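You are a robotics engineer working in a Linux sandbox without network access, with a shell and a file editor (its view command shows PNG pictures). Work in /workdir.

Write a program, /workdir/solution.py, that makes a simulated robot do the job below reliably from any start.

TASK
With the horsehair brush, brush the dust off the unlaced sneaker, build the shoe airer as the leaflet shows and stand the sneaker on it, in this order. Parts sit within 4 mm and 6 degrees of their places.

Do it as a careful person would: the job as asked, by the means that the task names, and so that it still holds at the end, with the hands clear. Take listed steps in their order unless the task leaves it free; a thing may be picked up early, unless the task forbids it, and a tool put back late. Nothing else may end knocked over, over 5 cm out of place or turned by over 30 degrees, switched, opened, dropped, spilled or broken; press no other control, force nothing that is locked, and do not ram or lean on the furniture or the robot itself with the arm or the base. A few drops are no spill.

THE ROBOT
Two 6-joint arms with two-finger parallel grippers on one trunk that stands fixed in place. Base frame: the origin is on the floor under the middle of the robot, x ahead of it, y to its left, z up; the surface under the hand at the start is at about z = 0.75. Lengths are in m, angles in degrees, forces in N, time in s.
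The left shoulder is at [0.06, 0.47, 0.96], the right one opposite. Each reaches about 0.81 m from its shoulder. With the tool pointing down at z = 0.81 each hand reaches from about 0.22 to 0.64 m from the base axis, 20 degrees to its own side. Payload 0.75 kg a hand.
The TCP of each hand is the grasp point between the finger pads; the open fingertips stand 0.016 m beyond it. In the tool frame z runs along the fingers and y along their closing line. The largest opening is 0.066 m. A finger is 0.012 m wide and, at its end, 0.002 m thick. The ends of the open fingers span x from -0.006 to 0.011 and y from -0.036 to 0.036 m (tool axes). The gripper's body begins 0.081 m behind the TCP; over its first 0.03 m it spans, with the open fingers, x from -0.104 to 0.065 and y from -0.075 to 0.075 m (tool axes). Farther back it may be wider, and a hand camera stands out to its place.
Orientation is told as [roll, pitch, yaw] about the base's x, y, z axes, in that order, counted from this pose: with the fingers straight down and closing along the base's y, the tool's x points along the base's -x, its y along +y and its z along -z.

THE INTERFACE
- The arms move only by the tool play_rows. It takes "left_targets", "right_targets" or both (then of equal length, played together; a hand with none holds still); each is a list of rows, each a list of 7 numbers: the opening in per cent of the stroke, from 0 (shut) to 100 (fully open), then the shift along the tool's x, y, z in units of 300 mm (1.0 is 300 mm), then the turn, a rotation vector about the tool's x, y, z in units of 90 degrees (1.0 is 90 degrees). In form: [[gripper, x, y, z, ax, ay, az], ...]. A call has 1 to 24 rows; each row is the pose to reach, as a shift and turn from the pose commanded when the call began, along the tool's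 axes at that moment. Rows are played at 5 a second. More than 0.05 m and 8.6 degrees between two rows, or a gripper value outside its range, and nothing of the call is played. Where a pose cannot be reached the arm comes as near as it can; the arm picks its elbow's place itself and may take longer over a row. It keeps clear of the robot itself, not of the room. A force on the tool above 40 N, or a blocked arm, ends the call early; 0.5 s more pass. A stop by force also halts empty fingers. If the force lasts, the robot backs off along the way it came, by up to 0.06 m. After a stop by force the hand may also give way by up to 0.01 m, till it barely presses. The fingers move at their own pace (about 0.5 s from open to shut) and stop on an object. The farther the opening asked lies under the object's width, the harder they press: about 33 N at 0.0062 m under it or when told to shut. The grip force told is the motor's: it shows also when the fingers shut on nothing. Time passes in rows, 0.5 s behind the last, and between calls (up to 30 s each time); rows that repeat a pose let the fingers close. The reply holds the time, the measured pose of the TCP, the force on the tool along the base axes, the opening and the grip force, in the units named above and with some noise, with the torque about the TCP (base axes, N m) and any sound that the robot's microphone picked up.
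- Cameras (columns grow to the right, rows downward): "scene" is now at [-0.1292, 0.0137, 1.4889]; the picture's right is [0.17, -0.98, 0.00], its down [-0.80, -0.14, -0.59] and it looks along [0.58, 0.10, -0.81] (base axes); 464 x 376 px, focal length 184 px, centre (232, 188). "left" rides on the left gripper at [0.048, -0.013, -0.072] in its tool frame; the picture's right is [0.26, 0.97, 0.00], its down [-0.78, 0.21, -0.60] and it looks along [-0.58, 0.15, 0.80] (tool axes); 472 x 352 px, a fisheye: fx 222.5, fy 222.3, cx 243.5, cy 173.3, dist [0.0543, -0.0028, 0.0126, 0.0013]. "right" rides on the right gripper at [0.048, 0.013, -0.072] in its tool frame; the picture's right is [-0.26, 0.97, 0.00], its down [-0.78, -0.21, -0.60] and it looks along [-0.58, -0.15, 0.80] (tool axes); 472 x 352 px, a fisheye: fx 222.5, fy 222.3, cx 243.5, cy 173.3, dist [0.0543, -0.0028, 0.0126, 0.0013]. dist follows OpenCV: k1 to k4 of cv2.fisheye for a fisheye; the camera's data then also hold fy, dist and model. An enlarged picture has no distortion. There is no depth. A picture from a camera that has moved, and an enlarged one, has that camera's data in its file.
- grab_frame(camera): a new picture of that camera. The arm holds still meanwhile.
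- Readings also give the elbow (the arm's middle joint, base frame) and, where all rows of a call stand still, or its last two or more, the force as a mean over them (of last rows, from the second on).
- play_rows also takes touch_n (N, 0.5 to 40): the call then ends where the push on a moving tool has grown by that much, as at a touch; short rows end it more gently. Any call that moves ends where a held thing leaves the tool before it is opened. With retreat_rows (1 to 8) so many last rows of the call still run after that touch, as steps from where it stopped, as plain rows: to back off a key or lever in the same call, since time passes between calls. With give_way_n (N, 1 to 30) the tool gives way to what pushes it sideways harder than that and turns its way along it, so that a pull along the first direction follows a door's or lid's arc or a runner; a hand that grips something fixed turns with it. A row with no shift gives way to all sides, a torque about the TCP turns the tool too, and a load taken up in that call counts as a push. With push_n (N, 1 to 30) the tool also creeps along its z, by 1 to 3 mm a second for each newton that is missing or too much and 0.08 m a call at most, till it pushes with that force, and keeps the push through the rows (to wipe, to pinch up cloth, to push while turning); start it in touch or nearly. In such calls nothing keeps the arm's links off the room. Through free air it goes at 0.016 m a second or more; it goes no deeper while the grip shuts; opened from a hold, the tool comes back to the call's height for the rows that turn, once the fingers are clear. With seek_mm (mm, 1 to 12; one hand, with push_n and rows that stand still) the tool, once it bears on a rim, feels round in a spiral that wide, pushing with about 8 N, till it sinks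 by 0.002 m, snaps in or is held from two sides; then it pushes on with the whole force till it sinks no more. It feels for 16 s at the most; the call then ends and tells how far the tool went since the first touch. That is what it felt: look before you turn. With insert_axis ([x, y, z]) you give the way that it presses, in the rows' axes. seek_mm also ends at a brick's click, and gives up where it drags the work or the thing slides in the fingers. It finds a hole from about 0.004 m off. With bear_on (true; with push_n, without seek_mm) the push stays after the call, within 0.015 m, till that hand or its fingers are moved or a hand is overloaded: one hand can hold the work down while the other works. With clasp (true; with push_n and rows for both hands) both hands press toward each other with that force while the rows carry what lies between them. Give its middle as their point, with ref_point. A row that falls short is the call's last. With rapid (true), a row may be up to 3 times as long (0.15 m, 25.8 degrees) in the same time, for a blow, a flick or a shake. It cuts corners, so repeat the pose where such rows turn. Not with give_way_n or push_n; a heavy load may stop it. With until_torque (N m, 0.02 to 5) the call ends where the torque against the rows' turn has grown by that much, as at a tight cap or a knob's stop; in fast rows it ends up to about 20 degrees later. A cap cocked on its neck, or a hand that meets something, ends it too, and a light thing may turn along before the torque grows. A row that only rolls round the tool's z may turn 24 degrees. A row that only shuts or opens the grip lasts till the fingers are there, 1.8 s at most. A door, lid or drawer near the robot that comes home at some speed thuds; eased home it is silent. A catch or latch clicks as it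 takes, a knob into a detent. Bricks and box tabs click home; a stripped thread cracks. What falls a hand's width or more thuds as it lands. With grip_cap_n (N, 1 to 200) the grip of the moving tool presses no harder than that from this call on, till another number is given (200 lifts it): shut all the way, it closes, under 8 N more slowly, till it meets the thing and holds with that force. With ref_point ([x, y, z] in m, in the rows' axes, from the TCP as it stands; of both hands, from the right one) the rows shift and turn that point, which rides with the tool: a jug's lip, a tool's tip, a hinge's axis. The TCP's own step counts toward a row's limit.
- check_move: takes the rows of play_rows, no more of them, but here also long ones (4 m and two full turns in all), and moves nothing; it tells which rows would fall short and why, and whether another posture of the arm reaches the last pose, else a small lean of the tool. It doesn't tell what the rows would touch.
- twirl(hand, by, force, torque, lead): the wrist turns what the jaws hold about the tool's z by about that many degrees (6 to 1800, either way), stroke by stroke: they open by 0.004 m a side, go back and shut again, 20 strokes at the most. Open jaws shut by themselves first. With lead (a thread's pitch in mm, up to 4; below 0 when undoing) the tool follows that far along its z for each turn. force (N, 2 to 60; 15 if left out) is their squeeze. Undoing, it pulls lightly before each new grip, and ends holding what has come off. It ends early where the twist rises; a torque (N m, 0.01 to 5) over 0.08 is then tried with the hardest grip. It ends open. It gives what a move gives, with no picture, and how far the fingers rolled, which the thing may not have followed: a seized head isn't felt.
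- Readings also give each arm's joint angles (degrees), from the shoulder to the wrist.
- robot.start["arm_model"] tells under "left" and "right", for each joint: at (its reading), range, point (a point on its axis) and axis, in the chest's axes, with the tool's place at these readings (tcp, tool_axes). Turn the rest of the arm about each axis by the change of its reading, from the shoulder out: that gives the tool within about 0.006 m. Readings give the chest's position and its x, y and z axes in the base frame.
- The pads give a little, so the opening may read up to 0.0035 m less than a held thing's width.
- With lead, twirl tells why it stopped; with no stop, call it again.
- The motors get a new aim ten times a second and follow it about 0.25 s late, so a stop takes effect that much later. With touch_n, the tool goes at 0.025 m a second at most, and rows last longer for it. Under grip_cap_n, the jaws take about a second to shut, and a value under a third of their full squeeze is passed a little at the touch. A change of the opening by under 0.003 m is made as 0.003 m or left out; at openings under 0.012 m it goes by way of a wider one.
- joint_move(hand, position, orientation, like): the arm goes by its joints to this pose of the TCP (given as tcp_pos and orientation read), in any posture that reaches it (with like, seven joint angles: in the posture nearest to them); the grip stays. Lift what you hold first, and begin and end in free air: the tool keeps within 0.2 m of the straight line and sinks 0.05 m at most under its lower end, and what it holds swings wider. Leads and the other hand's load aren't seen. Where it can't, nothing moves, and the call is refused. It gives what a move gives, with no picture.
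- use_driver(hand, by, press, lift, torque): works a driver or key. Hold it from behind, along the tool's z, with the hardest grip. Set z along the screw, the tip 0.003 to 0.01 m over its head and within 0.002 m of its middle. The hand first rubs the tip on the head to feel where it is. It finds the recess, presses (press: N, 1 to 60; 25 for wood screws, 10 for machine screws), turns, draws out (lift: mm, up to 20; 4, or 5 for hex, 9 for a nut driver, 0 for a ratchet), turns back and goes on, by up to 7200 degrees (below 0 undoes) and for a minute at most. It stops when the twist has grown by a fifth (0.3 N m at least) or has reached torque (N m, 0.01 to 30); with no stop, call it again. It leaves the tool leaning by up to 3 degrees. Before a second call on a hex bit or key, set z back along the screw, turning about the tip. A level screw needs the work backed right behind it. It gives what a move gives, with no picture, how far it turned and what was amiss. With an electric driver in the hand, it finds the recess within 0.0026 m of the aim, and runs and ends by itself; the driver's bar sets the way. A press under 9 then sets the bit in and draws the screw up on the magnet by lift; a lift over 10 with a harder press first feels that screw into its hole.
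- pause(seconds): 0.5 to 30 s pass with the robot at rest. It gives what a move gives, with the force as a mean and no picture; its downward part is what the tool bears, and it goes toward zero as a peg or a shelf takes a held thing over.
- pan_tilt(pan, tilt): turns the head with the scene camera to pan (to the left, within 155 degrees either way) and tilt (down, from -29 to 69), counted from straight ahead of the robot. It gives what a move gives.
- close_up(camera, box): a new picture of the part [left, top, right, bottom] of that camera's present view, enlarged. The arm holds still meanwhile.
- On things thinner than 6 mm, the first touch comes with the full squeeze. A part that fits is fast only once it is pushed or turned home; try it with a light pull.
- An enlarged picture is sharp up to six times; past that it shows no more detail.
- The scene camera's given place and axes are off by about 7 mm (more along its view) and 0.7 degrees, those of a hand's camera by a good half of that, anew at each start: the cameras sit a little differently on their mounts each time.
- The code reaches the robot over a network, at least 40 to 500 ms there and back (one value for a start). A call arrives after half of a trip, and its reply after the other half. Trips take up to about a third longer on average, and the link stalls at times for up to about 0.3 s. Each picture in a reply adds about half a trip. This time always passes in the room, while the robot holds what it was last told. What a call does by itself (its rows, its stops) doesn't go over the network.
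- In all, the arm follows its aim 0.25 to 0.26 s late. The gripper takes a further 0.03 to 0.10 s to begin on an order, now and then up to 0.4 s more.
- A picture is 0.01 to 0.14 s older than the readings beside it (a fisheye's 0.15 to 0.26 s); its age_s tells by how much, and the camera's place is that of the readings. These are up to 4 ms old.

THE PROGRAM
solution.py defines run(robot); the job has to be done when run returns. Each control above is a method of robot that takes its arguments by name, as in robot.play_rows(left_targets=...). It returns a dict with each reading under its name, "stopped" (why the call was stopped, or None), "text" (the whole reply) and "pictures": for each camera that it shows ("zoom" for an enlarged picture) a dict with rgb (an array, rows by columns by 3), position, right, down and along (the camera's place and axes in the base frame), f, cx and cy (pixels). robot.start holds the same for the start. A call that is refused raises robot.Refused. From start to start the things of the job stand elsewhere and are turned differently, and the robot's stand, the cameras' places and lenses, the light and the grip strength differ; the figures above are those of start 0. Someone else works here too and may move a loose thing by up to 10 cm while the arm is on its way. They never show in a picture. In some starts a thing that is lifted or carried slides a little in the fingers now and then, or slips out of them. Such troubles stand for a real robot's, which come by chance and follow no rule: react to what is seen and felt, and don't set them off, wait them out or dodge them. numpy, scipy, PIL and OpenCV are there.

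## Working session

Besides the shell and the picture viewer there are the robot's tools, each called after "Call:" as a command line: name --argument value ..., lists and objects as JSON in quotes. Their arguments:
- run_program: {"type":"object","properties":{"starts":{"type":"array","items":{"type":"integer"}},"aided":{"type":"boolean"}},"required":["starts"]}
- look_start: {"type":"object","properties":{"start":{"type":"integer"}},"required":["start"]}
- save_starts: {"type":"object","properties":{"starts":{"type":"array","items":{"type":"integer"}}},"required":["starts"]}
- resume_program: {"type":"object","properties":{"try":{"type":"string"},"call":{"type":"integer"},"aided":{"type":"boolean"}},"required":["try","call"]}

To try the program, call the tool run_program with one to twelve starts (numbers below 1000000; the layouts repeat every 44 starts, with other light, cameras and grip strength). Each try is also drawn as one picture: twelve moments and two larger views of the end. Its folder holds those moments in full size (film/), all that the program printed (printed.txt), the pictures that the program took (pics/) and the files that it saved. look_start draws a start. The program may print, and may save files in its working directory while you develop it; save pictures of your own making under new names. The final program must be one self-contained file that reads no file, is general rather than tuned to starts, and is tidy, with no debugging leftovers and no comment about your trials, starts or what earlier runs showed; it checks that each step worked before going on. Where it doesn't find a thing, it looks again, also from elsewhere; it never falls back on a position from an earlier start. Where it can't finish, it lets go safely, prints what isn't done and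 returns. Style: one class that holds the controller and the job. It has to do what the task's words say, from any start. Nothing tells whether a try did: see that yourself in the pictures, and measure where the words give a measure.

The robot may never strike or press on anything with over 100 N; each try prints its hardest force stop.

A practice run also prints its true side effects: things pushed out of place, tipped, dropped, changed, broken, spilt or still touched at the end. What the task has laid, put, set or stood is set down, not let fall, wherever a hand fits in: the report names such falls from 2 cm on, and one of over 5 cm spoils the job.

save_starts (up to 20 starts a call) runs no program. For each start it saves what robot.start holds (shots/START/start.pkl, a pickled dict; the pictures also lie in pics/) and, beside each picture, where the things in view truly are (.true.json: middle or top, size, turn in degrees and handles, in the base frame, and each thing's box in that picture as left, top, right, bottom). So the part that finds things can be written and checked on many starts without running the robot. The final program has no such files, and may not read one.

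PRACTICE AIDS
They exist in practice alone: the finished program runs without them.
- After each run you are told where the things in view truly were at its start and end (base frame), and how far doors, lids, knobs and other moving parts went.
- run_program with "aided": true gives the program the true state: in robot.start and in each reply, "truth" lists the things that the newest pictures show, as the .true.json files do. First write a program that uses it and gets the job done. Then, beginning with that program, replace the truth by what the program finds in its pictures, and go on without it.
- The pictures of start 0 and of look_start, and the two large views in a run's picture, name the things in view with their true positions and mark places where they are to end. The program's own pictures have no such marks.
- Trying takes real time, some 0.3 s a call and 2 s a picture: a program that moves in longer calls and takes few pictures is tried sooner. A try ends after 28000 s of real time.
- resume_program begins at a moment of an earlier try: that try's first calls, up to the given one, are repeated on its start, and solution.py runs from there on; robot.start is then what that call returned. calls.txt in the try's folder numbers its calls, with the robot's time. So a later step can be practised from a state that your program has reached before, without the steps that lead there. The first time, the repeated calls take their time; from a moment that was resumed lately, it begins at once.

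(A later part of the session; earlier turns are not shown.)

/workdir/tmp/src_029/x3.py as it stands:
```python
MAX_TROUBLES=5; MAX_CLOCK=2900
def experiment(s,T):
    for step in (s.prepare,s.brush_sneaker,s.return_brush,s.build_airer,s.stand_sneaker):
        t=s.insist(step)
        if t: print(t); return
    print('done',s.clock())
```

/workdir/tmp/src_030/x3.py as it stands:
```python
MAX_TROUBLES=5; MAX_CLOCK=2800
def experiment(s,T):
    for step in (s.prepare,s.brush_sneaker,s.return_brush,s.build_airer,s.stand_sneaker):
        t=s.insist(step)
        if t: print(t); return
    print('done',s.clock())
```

View /workdir/tmp/a.png

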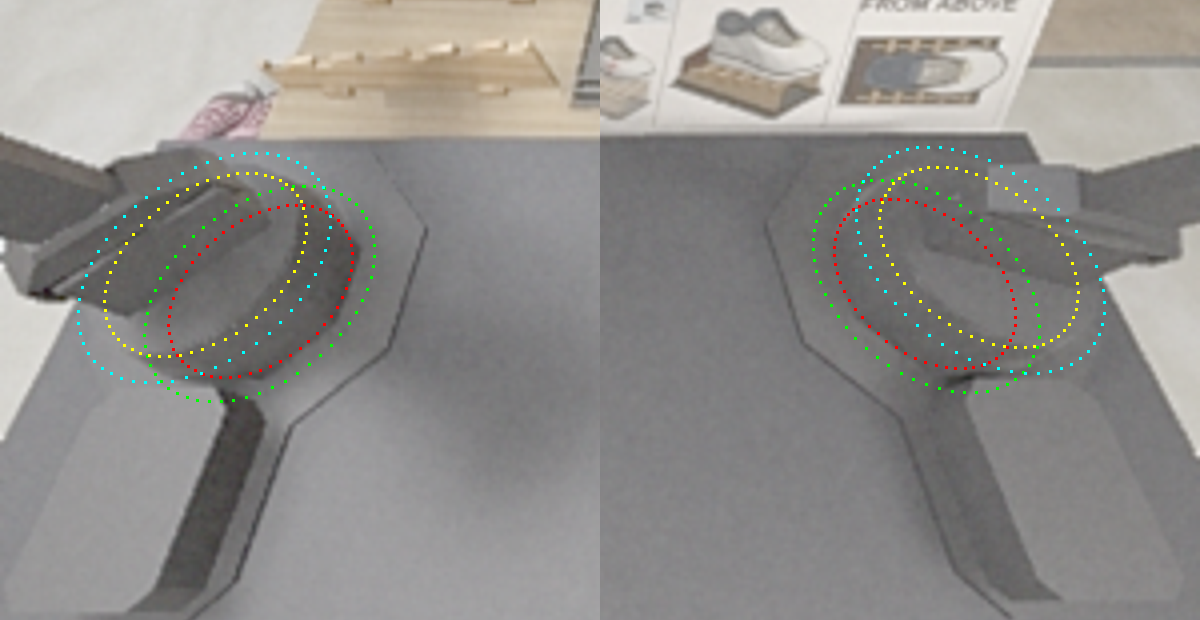

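```bash
cd /workdir && ls && wc -l src/* && cat mk.sh && cat x3.py && cat wrap.py
```

```text
__pycache__
dev.py
dims.py
ev
last
ld.py
mk.sh
mock.py
mocks.sh
mont.py
off.py
old
pho.py
pics
py
replay.py
runs
shots
sn.py
solution.py
src
start0
tmp
unwrap.py
wrap.py
x1.py
x2.py
x3.py
  130 src/a_head.py
   86 src/b_shapes.py
   92 src/c_parts.py
  248 src/d_fit.py
  208 src/e_arm.py
  186 src/f_kinds.py
  150 src/g_control.py
  191 src/h_see.py
  275 src/i_handle.py
  122 src/j_brush.py
  133 src/k_job.py
    4 src/z_run.py
 1825 total
#!/bin/bash
# mk.sh [exp]  -> solution.py ; with an experiment file the dev wrapper is appended
cd /workdir
if [ -n "$1" ]; then cat src/[a-y]_*.py wrap.py $1 > solution.py; else cat src/[a-z]_*.py > solution.py; fi
python3 -m py_compile solution.py && wc -l solution.py
MAX_TROUBLES=8; MAX_CLOCK=3100
def experiment(s,T):
    for step in (s.prepare,s.brush_sneaker,s.return_brush,s.build_airer,s.stand_sneaker):
        t=s.insist(step)
        if t: print(t); return
    print('done',s.clock())


# ======== dev wrapper
import pickle, traceback, time as _time
np.set_printoptions(precision=2,suppress=True,linewidth=200)
def mmdeg(g): return np.r_[g[:3]/MM,g[3:]/DEG].round(1)
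def P(a): return '(%.0f %.0f %.1f y%.1f)'%(*(a[:3,3]/MM),yaw_of(a))
class Spy:
    def __init__(s,robot): s._r=robot; s.start=robot.start; s.Refused=robot.Refused; s.log=[('start',{},robot.start)]; s.n=0
    def __getattr__(s,name):
        def f(**kw):
            r=getattr(s._r,name)(**kw); s.log.append((name,kw,r)); s.n+=1
            if r.get('clock',0)>globals().get('MAX_CLOCK',1e9): raise KeyboardInterrupt
            if r.get('stopped'): log('STOP',r['stopped'][:150])
            return r
        return f
LOG=[]; SPY=[None]; HV=[]
def log(*a): LOG.append('#%d '%SPY[0].n+' '.join(str(x) for x in a))
def truth(r):
    T={}
    for x in r.get('truth') or []: T.setdefault(x['name'],[]).append(x)
    return T
def draw(view,things,wanted=None,s=2,gamma=.7):
    im=(255*(view.rgb[:,:,::-1]/255.)**gamma).astype(np.uint8); im=cv2.resize(im,None,fx=s,fy=s,interpolation=cv2.INTER_CUBIC)
    e=visible_edges(view,things,wanted or things)
    if len(e.points):
      for p,c in zip(project(view,e.points)[0],e.contrast):
        x,y=np.round((p+.5)*s-.5).astype(int); im[y:y+2,x:x+2]=(0,0,255) if norm(c)>.2 else (255,255,0)
    return im
_fit=fit; LAST=[None]
def fit(views,things,wanted,free,tries=1):
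    r=_fit(views,things,wanted,free,tries); LAST[0]=(r,wanted); return r
TN={'side':'notched airer side','slat':'airer slat','heel stop':'heel stop','brush':'horsehair brush','sneaker':'unlaced sneaker','foot':'airer foot','board':'airer parts board'}
class Dev(ShoeCare):
    tfoot=None
    def err(s,thing):
        """estimate minus truth, relative to the foot (mm), from the newest picture"""
        for n,kw,r in s.robot.log[:-3:-1] if hasattr(s.robot,'log') else []:
            T=truth(r)
            if 'airer foot' in T: s.tfoot=T['airer foot'][0]
            if T.get(TN[thing.name]) and s.tfoot:
                c=apply(world(thing),(thing.corners.min(0)+thing.corners.max(0))/2)-world(s.foot)[:3,3]+(0,0,BOARD_TOP)
                f=np.r_[s.tfoot['centre'][:2],0]; t=min(T[TN[thing.name]],key=lambda t:norm(np.array(t['centre'])-f-c)); tc=np.array(t['centre'])-f
                return 'TRUE(%.0f %.0f %.0f y%.0f t%.0f) err(%.1f %.1f %.1f)'%(*tc/MM,t['yaw'],t['tilt'],*(c-tc)/MM)
        return ''
    def measure(self,views,things,loose,arm=None,*a,**kw):
        t0=_time.process_time(); before=[n.at.copy() for n,_ in loose]; tb=arm.tool.at.copy() if arm else None; thing=things[0]
        ok=super().measure(views,things,loose,arm,*a,**kw); n=self.robot.n; r,wanted=LAST[0]
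        cnt=['%d/%d'%(r.met[own].sum(),r.count[own].sum()) for own in ([p in t.parts for p in wanted] for t in things)]
        log(' m',thing.name,'OK' if ok else 'BAD',*cnt,'s%.2f'%r.support,P(world(thing)),self.err(thing),'tool%s'%mmdeg(gap(tb,arm.tool.at)) if arm else '',*['%s%s'%(getattr(x,'name',''),mmdeg(gap(b,x.at))) for b,(x,_) in zip(before,loose)][:2],'%.1fs'%(_time.process_time()-t0))
        ims=[draw(v,self.in_sight(),wanted) for v in views]; h=max(i.shape[0] for i in ims)
        cv2.imwrite('m%04d_%d.jpg'%(n,getattr(self,'_k',0)),np.hstack([np.pad(i,((0,h-i.shape[0]),(0,0),(0,0))) for i in ims]),[1,85]); self._k=getattr(self,'_k',0)+1
        return ok
    def find(s,group,*a,**k):
        log('FIND',group[0].name); t0=_time.process_time(); super().find(group,*a,**k); log('FOUND',*[P(world(t))+'up%s'%world(t)[:3,2]+s.err(t) for t in group],'%.0fs'%(_time.process_time()-t0))
    def pick(s,thing,way):
        log('PICK',thing.name,way.arm.name,'cost %.1f'%way.cost,'grasp',mmdeg(gap(DOWN,way.grasp.at)).round(),'lean %.0f'%(turn_of(way.lean)[0]/DEG),'t=%.0f'%s.clock()); super().pick(thing,way); log(' picked w=%.1f'%(way.arm.width/MM))
    def put(s,arm,place):
        log('PUT',arm.held.name,arm.name,P(inverse(world(s.foot))@world(place))); s._place=place; super().put(arm,place)
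    def watch_load(s,arm,place=None):
        v=s._v=super().watch_load(arm,place)
        if place: log('  off place',rel(world(place),world(arm.held)),'F',s.force(arm))
        return v
    def release(s,arm,place):
        thing=arm.held; super().release(arm,place); log('RELEASED',thing.name,'off',rel(world(place),world(thing)),'misplaced',(misplaced(thing,world(place))/MM).round(1),s.err(thing),'t=%.0f'%s.clock())
    def last(s,key):
        return next((r[key] for n,kw,r in s.robot.log[::-1] if key in r),0)
    def clock(s): return s.last('clock')
    def force(s,arm): return np.round(s.last(arm.name+'_force')).astype(int)
    def clean(s,patch):
        s._h=[]; super().clean(patch); d=np.diff(s._h,axis=0).reshape(len(s._h)-1,-1)
        log('CLEAN',s.patches.index(patch),'gain %.3f'%patch.gain,(np.nanmedian(d,1)*1000).round(),np.isfinite(d).sum(1),'holds',*[mmdeg(gap(np.eye(4),a.hold.at)).round() for a in s.arms],'t=%.0f'%s.clock())
    def hues(s,p):
        h=super().hues(p); s._h.append(h); v=s._v
        HV.append(dict(kind='hue',n=s.robot.n,patch=s.patches.index(p),rgb=v.rgb.astype(np.uint8),f=v.f,centre=v.centre,at=inverse(world(s.sneaker))@world(v.camera),world=world(s.sneaker),hold=s.arms[0].hold.at,tool=s.arms[0].tool.at,g=s.sneaker.at))
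        return h
    def rub(s,p,b,d):
        R=s.arms[1]; e=dict(kind='rub',n=s.robot.n,patch=s.patches.index(p),brush=b,depth=d,hold=R.hold.at.copy(),g=s.brush.at,world=world(s.sneaker),errors=R.errors.copy()); HV.append(e); super().rub(p,b,d); e['hold2']=R.hold.at.copy(); e['n2']=s.robot.n
    def station(s,p):
        t0=_time.process_time(); w=super().station(p); log('STATION',s.patches.index(p),'cost %.1f'%w.cost,P(w.at),'%.0fs'%(_time.process_time()-t0)); return w
    def recover(s):
        log('RECOVER')
        try: super().recover()
        except Exception as e: log('TROUBLE in recover',repr(e),where(e)); raise
    def insist(s,step):
        def logged():
            try: return step()
            except Exception as e:
                log('TROUBLE',repr(e),where(e),'t=%.0f'%s.clock()); s.troubles=getattr(s,'troubles',0)+1; checkpoint(s,'t%d'%s.troubles)
                if s.troubles>=globals().get('MAX_TROUBLES',99): raise KeyboardInterrupt
                raise
        checkpoint(s,step.__name__); return super().insist(logged)
def where(e): return '<'.join(f.name for f in traceback.extract_tb(e.__traceback__)[:0:-1])
def checkpoint(s,name):
    pickle.dump({k:v for k,v in s.__dict__.items() if k not in('robot','_v')},open('cp_%s.pkl'%name,'wb')); log('CHECKPOINT',name)
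def renew(s):
    """give a checkpoint's things the present shapes and kinds"""
    for ts,shapes,kind in (([s.board],[BOARD,CLEATS],FIXTURE_KIND),([s.foot],[FOOT],FIXTURE_KIND),(s.sides,[SIDE],SIDE_KIND),([s.heel_stop],[HEEL_STOP],HEEL_STOP_KIND),(s.slats,[SLAT],SLAT_KIND),([s.brush],BRUSH,BRUSH_KIND),([s.sneaker],SNEAKER,SNEAKER_KIND)):
        for t in ts:
            t.__dict__.update(kind)
            for p,sh in zip(t.parts,shapes): p.shape=sh
    for p,sh in zip(s.room,(TABLE,PLATFORM,KEEP_OUT)): p.shape=sh
    for a in s.arms:
        for p,sh in zip(a.body+[a.pod],FINGERS+KNUCKLES+[PALM,FOREARM,CAMERA_POD]): p.shape=sh
    s.shunned=[]; s.platform=s.room[1]
    for a in s.arms:
        if a.held and not getattr(a,'grasp',0): a.grasp=a.held.grasps[0]
def shot(name,*views):
    ims=[(255*(v.rgb[:,:,::-1]/255.)**.8).astype(np.uint8) for v in views]; h=max(i.shape[0] for i in ims)
    cv2.imwrite('s_%s.png'%name,np.hstack([np.pad(i,((0,h-i.shape[0]),(0,0),(0,0))) for i in ims]))
def look(s,arm,aim,d,dist,half=.12,off=(-12,0)):
    d=unit(np.array(d,float)); best=None
    for roll in range(0,360,20):
        x=unit(np.cross(d,(0,0,1.))); C=pose(aim-d*dist,np.array([x,np.cross(d,x),d]).T)@spin(z=roll)@spin(*off)
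        t=C@inverse(arm.camera.at); q=joints_for(arm,t)
        if q is None or t[2,2]>-.1: continue
        if (best is None or -t[2,2]>best[0]) and s.clearance(arm,q,arm.width)>.022: best=(-t[2,2],t)
    if not best: log('no look'); return []
    s.travel(arm,best[1]); v=s.hand_view(arm); h=np.array([472,352])*half; c=np.clip(project(v,aim)[0],h,np.array([472,352])-h)
    return [v,make_view(s.robot.close_up(camera=arm.name,box=np.r_[c-h,c+h].tolist())['pictures']['zoom'],arm.camera)]
def tru(s,name):
    for n,kw,r in s.robot.log[::-1]:
        t=truth(r).get(name)
        if t: return [{k:x[k] for k in ('centre','yaw','tilt','foot_top_z') if k in x} for x in t]
def rel(a,b): return mmdeg(gap(np.eye(4),inverse(a)@b))
def run(robot):
    spy=SPY[0]=Spy(robot)
    if 'RESUME' in globals(): s=Dev.__new__(Dev); s.__dict__.update(pickle.load(open(RESUME,'rb'))); s.robot=spy; renew(s)
    else: s=Dev(spy)
    try: experiment(s,truth(robot.start))
    except KeyboardInterrupt: print('too many troubles')
    except Exception: print(traceback.format_exc()); log(traceback.format_exc())
    finally:
        checkpoint(s,'end'); pickle.dump(HV,open('hv.pkl','wb')); pickle.dump(spy.log,open('log.pkl','wb')); open('dev.txt','w').write('\n'.join(LOG)+'\n')
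```

```bash
cd /workdir && cat src/a_head.py src/b_shapes.py src/c_parts.py
```

```text
"""Brush the dust off the unlaced sneaker, build the shoe airer, stand the sneaker on it.

The arms' readings are some millimetres and degrees off, so every grasp and every placing is
measured: shape models of the things are fitted to the edges in the scene camera's and the hand
cameras' pictures. The joints have friction, so the hands are brought to a pose by a servo on the
joint readings. Lengths are in metres, poses are 4 x 4 matrices.
"""
import bisect
import contextlib
import itertools
import math
import operator
from types import SimpleNamespace as Record

import cv2
import numpy as np
from scipy import ndimage

MM = 0.001
DEG = math.pi / 180
COST = operator.attrgetter('cost')


# ---------------------------------------------------------------- poses and frames

def turn(vector):
    """Rotation matrix of a rotation vector."""
    return cv2.Rodrigues(np.asarray(vector, float))[0]


def turn_of(matrix):
    """Rotation vector of a rotation matrix or a pose."""
    axis = (matrix[[2, 0, 1], [1, 2, 0]] - matrix[[1, 2, 0], [2, 0, 1]]) / 2
    sine, cosine = math.hypot(*axis), (matrix[:3, :3].trace() - 1) / 2
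    if sine < 1e-3 and cosine < 0:
        return cv2.Rodrigues(matrix[:3, :3])[0].ravel()
    return axis * math.atan2(sine, cosine) / max(sine, 1e-12)


def pose(place=(0, 0, 0), axes=None):
    result = np.eye(4)
    result[:3, 3] = place
    if axes is not None:
        result[:3, :3] = axes
    return result


def shift(x=0.0, y=0.0, z=0.0):
    return pose((x, y, z))


def spin(x=0.0, y=0.0, z=0.0):
    """A turn about x, then y, then z, in degrees."""
    return pose(axes=turn((0, 0, z * DEG)) @ turn((0, y * DEG, 0)) @ turn((x * DEG, 0, 0)))


def inverse(a):
    return pose(-a[:3, :3].T @ a[:3, 3], a[:3, :3].T)


def apply(a, points):
    return np.asarray(points, float) @ a[:3, :3].T + a[:3, 3]


def gap(a, b):
    """Shift and turn, along the common axes, that lead from pose a to pose b."""
    return np.r_[b[:3, 3] - a[:3, 3], turn_of(b[:3, :3] @ a[:3, :3].T)]


def moved(a, step):
    return pose(a[:3, 3] + step[:3], turn(step[3:]) @ a[:3, :3])


def nearest_axes(rows):
    """The rotation matrix nearest to three axes."""
    left, _, right = np.linalg.svd(np.array(rows, float).T)
    return left @ right


def yaw_of(a):
    return math.atan2(a[1, 0], a[0, 0]) / DEG


def norm(vectors):
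    return np.linalg.norm(vectors, axis=-1)


def unit(vectors):
    return vectors / (norm(vectors)[..., None] + 1e-12)


def angle_about(axis, a, b):
    """The turn about an axis that takes one direction toward another."""
    return math.atan2(np.linalg.det([axis, a, b]), a @ b - (axis @ a) * (axis @ b))


def frame(at=None, parent=None, shape=None, shades=False, **more):
    """A node in the tree of frames: a thing, a tool or a camera. It equals only itself.
    shades tells that what hangs on it may lie in deep shadow."""
    return Record(key=object(), at=np.eye(4) if at is None else at, parent=parent, shape=shape,
                  shades=shades, **more)


def make_thing(name, *shapes, **more):
    """A loose thing: a frame with its first shape, on which its other shapes hang."""
    thing = frame(None, None, shapes[0], name=name, home=None, **more)
    thing.corners = np.vstack([shape.corners for shape in shapes])
    thing.parts = [thing] + [frame(None, thing, shape) for shape in shapes[1:]]
    return thing


def world(node):
    return node.at if node.parent is None else world(node.parent) @ node.at


def hangs_on(node, other):
    return node is not None and (node is other or hangs_on(node.parent, other))


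def attach(node, parent):
    """Hang a frame on another parent and leave it where it is."""
    at = world(node)
    node.parent, node.at = parent, at if parent is None else inverse(world(parent)) @ at


def spread(shifts, turns):
    """Doubt about a pose along its own axes, from millimetres and degrees."""
    return np.diag(np.r_[np.broadcast_to(shifts, 3) * MM, np.broadcast_to(turns, 3) * DEG])


# ---------------------------------------------------------------- shapes

BEECH, PINE, SLATE, WALNUT = (220, 176, 118), (180, 152, 108), (75, 71, 62), (88, 60, 40)


def block(x, y, z):
    """The 8 corners of a box, from its ranges in millimetres."""
    return np.array(list(itertools.product(x, y, z)), float) * MM


def wedge(low, high):
    """The 8 corners of a block between two level rectangles, each (x range, y range, z) in mm."""
    return np.array([(end[0][i], end[1][j], end[2]) for i in (0, 1) for j in (0, 1)
                     for end in (low, high)], float) * MM


def loft(low, high):
    """Blocks between two rings, each a list of stations (x, right y, left y, z) in mm."""
    rings = np.array([low, high], float) * MM
    return [np.array([ring[k + i, [0, 1 + j, 3]] for i in (0, 1) for j in (0, 1) for ring in rings])
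            for k in range(len(low) - 1)]


def reach_into(planes, points):
    """How far points lie outside the nearest block (negative: inside)."""
    return (np.einsum('mfk,nk->nmf', planes[..., :3], points) - planes[..., 3]).max(2).min(1)


def make_shape(blocks, colour=None, pitch=8 * MM, glossy=False, swell=0, rough=0):
    """A union of convex blocks: their faces, and points along its edges. swell is the share by
    which it may look larger or smaller along its axes, rough how far its true edges may stray."""
    corners = np.array(blocks)
    cube = corners.reshape(-1, 2, 2, 2, 3)
    planes = []
    for axis, end in itertools.product((1, 2, 3), (0, 1)):
        face = cube.take(end, axis)
        normal = unit(np.cross(face[:, 1, 1] - face[:, 0, 0], face[:, 1, 0] - face[:, 0, 1]))
        middle = face.mean((1, 2))
        normal *= np.sign(((middle - corners.mean(1)) * normal).sum(1))[:, None]
        planes.append(np.c_[normal, (normal * middle).sum(1)])
    planes, points, tangents = np.stack(planes, 1), [], []
    for axis in (1, 2, 3):
        for a, b in zip(cube.take(0, axis).reshape(-1, 3), cube.take(1, axis).reshape(-1, 3)):
            count = round(norm(b - a) / pitch)
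            points += [a + (b - a) * (k + 0.5) / count for k in range(count)]
            tangents += [unit(b - a)] * count
    points, tangents = np.array(points), np.array(tangents)
    across = unit(np.cross(tangents, (0.31, 0.52, 0.83)))
    filled = sum(reach_into(planes, points + 0.1 * MM * (
        math.cos(a) * across + math.sin(a) * np.cross(tangents, across))) < 0
        for a in np.arange(12) * math.pi / 6)
    keep = np.flatnonzero(filled % 6)
    keep = keep[np.sort(np.unique(np.round(points[keep] / MM, 1), axis=0, return_index=True)[1])]
    corners = corners.reshape(-1, 3)
    return Record(planes=planes, points=points[keep], tangents=tangents[keep], pitch=pitch,
                  corners=corners, bounds=np.stack([corners.min(0), corners.max(0)]),
                  colour=colour, glossy=glossy, swell=swell, rough=rough)


def distance(a, b, enough):
    """How far two things are apart (negative: they overlap), but no more than is enough."""
    between = inverse(world(a)) @ world(b)
    for one, other, at in ((a, b, between), (b, a, inverse(between))):
        low, high = one.shape.bounds + np.array([[-1], [1]]) * max(enough, 0)
        corners = apply(at, other.shape.corners)
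        if (corners.max(0) < low).any() or (corners.min(0) > high).any():
            break
        points = apply(at, other.shape.points)
        near = points[((points > low) & (points < high)).all(1)]
        if len(near):
            enough = min(enough, reach_into(one.shape.planes, near).min())
    return enough


def bounds_of(things):
    """The lowest and the highest corner of each thing's box along the base's axes."""
    corners = [apply(world(thing), thing.shape.corners) for thing in things]
    return np.array([points.min(0) for points in corners]), np.array([points.max(0) for points in corners])


def misplaced(thing, goal):
    """How far a thing's corners are from where they should be, along each of the goal's axes."""
    corners = thing.shape.corners
    return np.abs(apply(inverse(goal) @ world(thing), corners) - corners).max(0)


def foot_blocks():
    blocks = [block((-75, 75), (-135, 135), (0, 4))]
    for x, s in itertools.product((-58, 58), (-1, 1)):
        blocks += [block((x + s * 4.7, x + s * 8.5), (-130, 130), (4, 18)),
                   block((x - 4.7, x + 4.7), (s * 125.9, s * 130), (4, 18))]
    return blocks + [block((-49.5, 49.5), (s * 129.3, s * 132.7), (4, 12.4)) for s in (-1, 1)]


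def side_blocks():
    """A side stands along y with its low end at +y: seven teeth with six notches between them."""
    cuts = [124.8] + [y + s * 8.25 for y, _ in NOTCHES for s in (1, -1)] + [-124.8]
    blocks = []
    for k, (high, low) in enumerate(zip(cuts, cuts[1:])):
        corners = block((-4, 4), (low, high), (0, NOTCHES[k // 2][1] if k % 2 else 1))
        if k % 2 == 0:
            corners[1::2, 2] = 60.5 * MM - 0.138 * corners[1::2, 1]
        blocks.append(corners)
    return blocks


def sneaker_shapes():
    """Sole, upper, collar with tongue, eyelets and the dark inside; the toe points along x."""
    tread, welt, waist, top = SNEAKER_RINGS
    collar = loft([(-127, 0, 10, 92), (-120, 0, 23, 88), (-108, 18, 33, 80), (-87, 28, 39, 75),
                   (-55, 33, 40, 80), (-32, 36, 39, 93), (-18, 37, 40, 99)],
                  [(-127, 0, 11, 103), (-113, 0, 23, 105), (-106, 17, 32, 93), (-85, 25, 39, 81),
                   (-58, 30, 43, 88), (-37, 31, 44, 105), (-19, 33, 42, 109)])
    tongue = loft([(-26, -29, 33, 98), (-20, -30, 30, 105)], [(-42, -25, 25, 124), (-40, -23, 24, 123)])
    eyelets = [block((x - 3.2, x + 3.2), (s * y - 2.6, s * y + 2.6), (z - 2, z + 2.5)) for s in (1, -1)
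               for x, y, z in ((51, 22, 67), (35, 29, 72), (18, 34, 78), (3, 38, 86), (-13, 41, 96))]
    inside = loft(*(top[1:6] * (1, 0.8, 0.8, 1) + (0, 0, 0, z) for z in (-3, 2)))
    return [make_shape(blocks, colour, 2.5 * MM, swell=0.01) for blocks, colour in (
        (loft(tread, welt), (230, 215, 192)),
        (loft(welt, waist) + loft(waist, top), (195, 184, 158)),
        (collar + [b * (1, -1, 1) for b in collar] + tongue, (93, 97, 100)),
        (eyelets, (40, 40, 42)), (inside, (32, 35, 38)))]


# Level cuts through the sneaker from its tread to its collar, as stations from heel to toe.
SNEAKER_RINGS = np.array([
    [(-134, -10, 11, 6), (-127, -24, 25, 4), (-110, -36, 37, 1), (-86, -39, 40, 1),
     (-55, -40, 38, 1), (-20, -43, 38, 2), (15, -49, 47, 1), (50, -53, 54, 1),
     (80, -48, 52, 3), (107, -32, 41, 7), (122, -14, 28, 12), (131, -2, 13, 15)],
    [(-132, -8, 8, 30), (-125, -23, 23, 31), (-110, -34, 35, 31), (-86, -37, 38, 30),
     (-55, -37, 36, 30), (-20, -40, 36, 27), (15, -47, 44, 22), (50, -50, 51, 19),
     (80, -45, 49, 21), (106, -31, 42, 25), (122, -15, 28, 28), (130, 0, 13, 29)],
    [(-133, -9, 9, 60), (-126, -23, 22, 60), (-110, -35, 33, 60), (-86, -40, 37, 58),
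     (-55, -44, 39, 54), (-20, -48, 42, 55), (15, -49, 46, 51), (50, -49, 49, 46),
     (80, -42, 47, 44), (105, -28, 36, 41), (118, -11, 24, 39), (126, 0, 14, 37)],
    [(-132, -7, 7, 87), (-124, -18, 18, 90), (-108, -28, 29, 82), (-86, -34, 34, 74),
     (-55, -39, 38, 80), (-20, -40, 39, 99), (15, -35, 33, 81), (50, -22, 21, 69),
     (78, -17, 19, 62), (101, -11, 16, 58), (114, -3, 12, 50), (123, 2, 8, 44)]])
NOTCHES = [(110 - 44 * k, 34.3 + 6.07 * k) for k in range(6)]  # y and floor height on a side, mm
SLOT_X, SLOT_FLOOR = 58 * MM, 4 * MM
TABLE_TOP, BOARD_TOP = 0.75, 0.756

FOOT = make_shape(foot_blocks(), SLATE, 3 * MM)
SIDE = make_shape(side_blocks(), BEECH, 2 * MM)
# The bars are 15 mm wide; in some lights their rounded edges show a little inside of that.
SLAT = make_shape([block((-71.8, 71.8), (-7.3, 7.3), (0, 14.85))], BEECH, 2 * MM, swell=(0, 0.04, 0))
HEEL_STOP = make_shape([block((-71.8, 71.8), (-7.3, 7.3), (0, 41.85))], WALNUT, 2 * MM,
                       glossy=True, swell=(0, 0.04, 0))
BOARD = make_shape([block((-117.5, 117.5), (-405, 405), (-6, 0))], PINE, 5 * MM)
CLEATS = make_shape([block((x + s * 5.2, x + s * 12.4), (y - 11.7, y + 11.7), (0, 12))
                     for x in (-50, 50) for y in (205, 345) for s in (-1, 1)], BEECH, 2 * MM)
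BRUSH = [make_shape([block((-53.2, 53.2), (-19.5, 19.5), (23.5, 41.6))], (190, 123, 52), 3 * MM,
                    glossy=True, swell=0.01, rough=MM),
         make_shape([block((-51.5, 51.5), (-17.5, 17.5), (0, 23.5))], (48, 30, 18), 3 * MM,
                    swell=0.02, rough=MM)]
SNEAKER = sneaker_shapes()
# Room that the hands keep out of, seen from the board: the leaflet and the other shoe care things.
KEEP_OUT = make_shape([wedge(((-100, 100), (-840, -413), -6), ((80, 100), (-840, -413), 262)),
                       block((155, 400), (-358, -202), (-6, 145)),
                       block((132, 160), (-330, -226), (-6, 105)),
                       block((135, 600), (-900, -530), (-6, 250)),
                       block((480, 700), (-530, 500), (-6, 250))], pitch=15 * MM)
PLATFORM = make_shape([block((-300, 177), (-600, 600), (770, 835))], pitch=10 * MM)
TABLE = make_shape([block((-200, 1200), (-1000, 1000), (700, 750))], (148, 99, 74), 0.2)

FINGERS = [make_shape([wedge(((-0.9, 9.4), (0.3 * s, 1.4 * s), 17.9), ((-18, 19), (4.8 * s, 23.9 * s), -32)),
                       wedge(((-18, 19), (4.8 * s, 23.9 * s), -32), ((-26.4, 22), (7.3 * s, 20 * s), -55))],
                      (45, 45, 45), 1.5 * MM) for s in (1, -1)]
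KNUCKLES = [make_shape([wedge(((-8, 22), (5 * s, 24 * s), -33), ((-20, 30), (6 * s, 27 * s), -48)),
                        block((-20, 30), (6 * s, 27 * s), (-82, -48))]) for s in (1, -1)]
PALM = make_shape([block((-30, 30), (-75, 75), (-112, -74)),
                   block((-104, -30), (-25, 25), (-135, -83)),
                   block((-32, 32), (-32, 32), (-225, -112))])
CAMERA_POD = make_shape([block((30, 65), (-24, 24), (-92, -66))])
FOREARM = make_shape([block((-20, 130), (-40, 40), (-35, 35)),
                      block((130, 330), (-25, 25), (-25, 25))], pitch=20 * MM)
```

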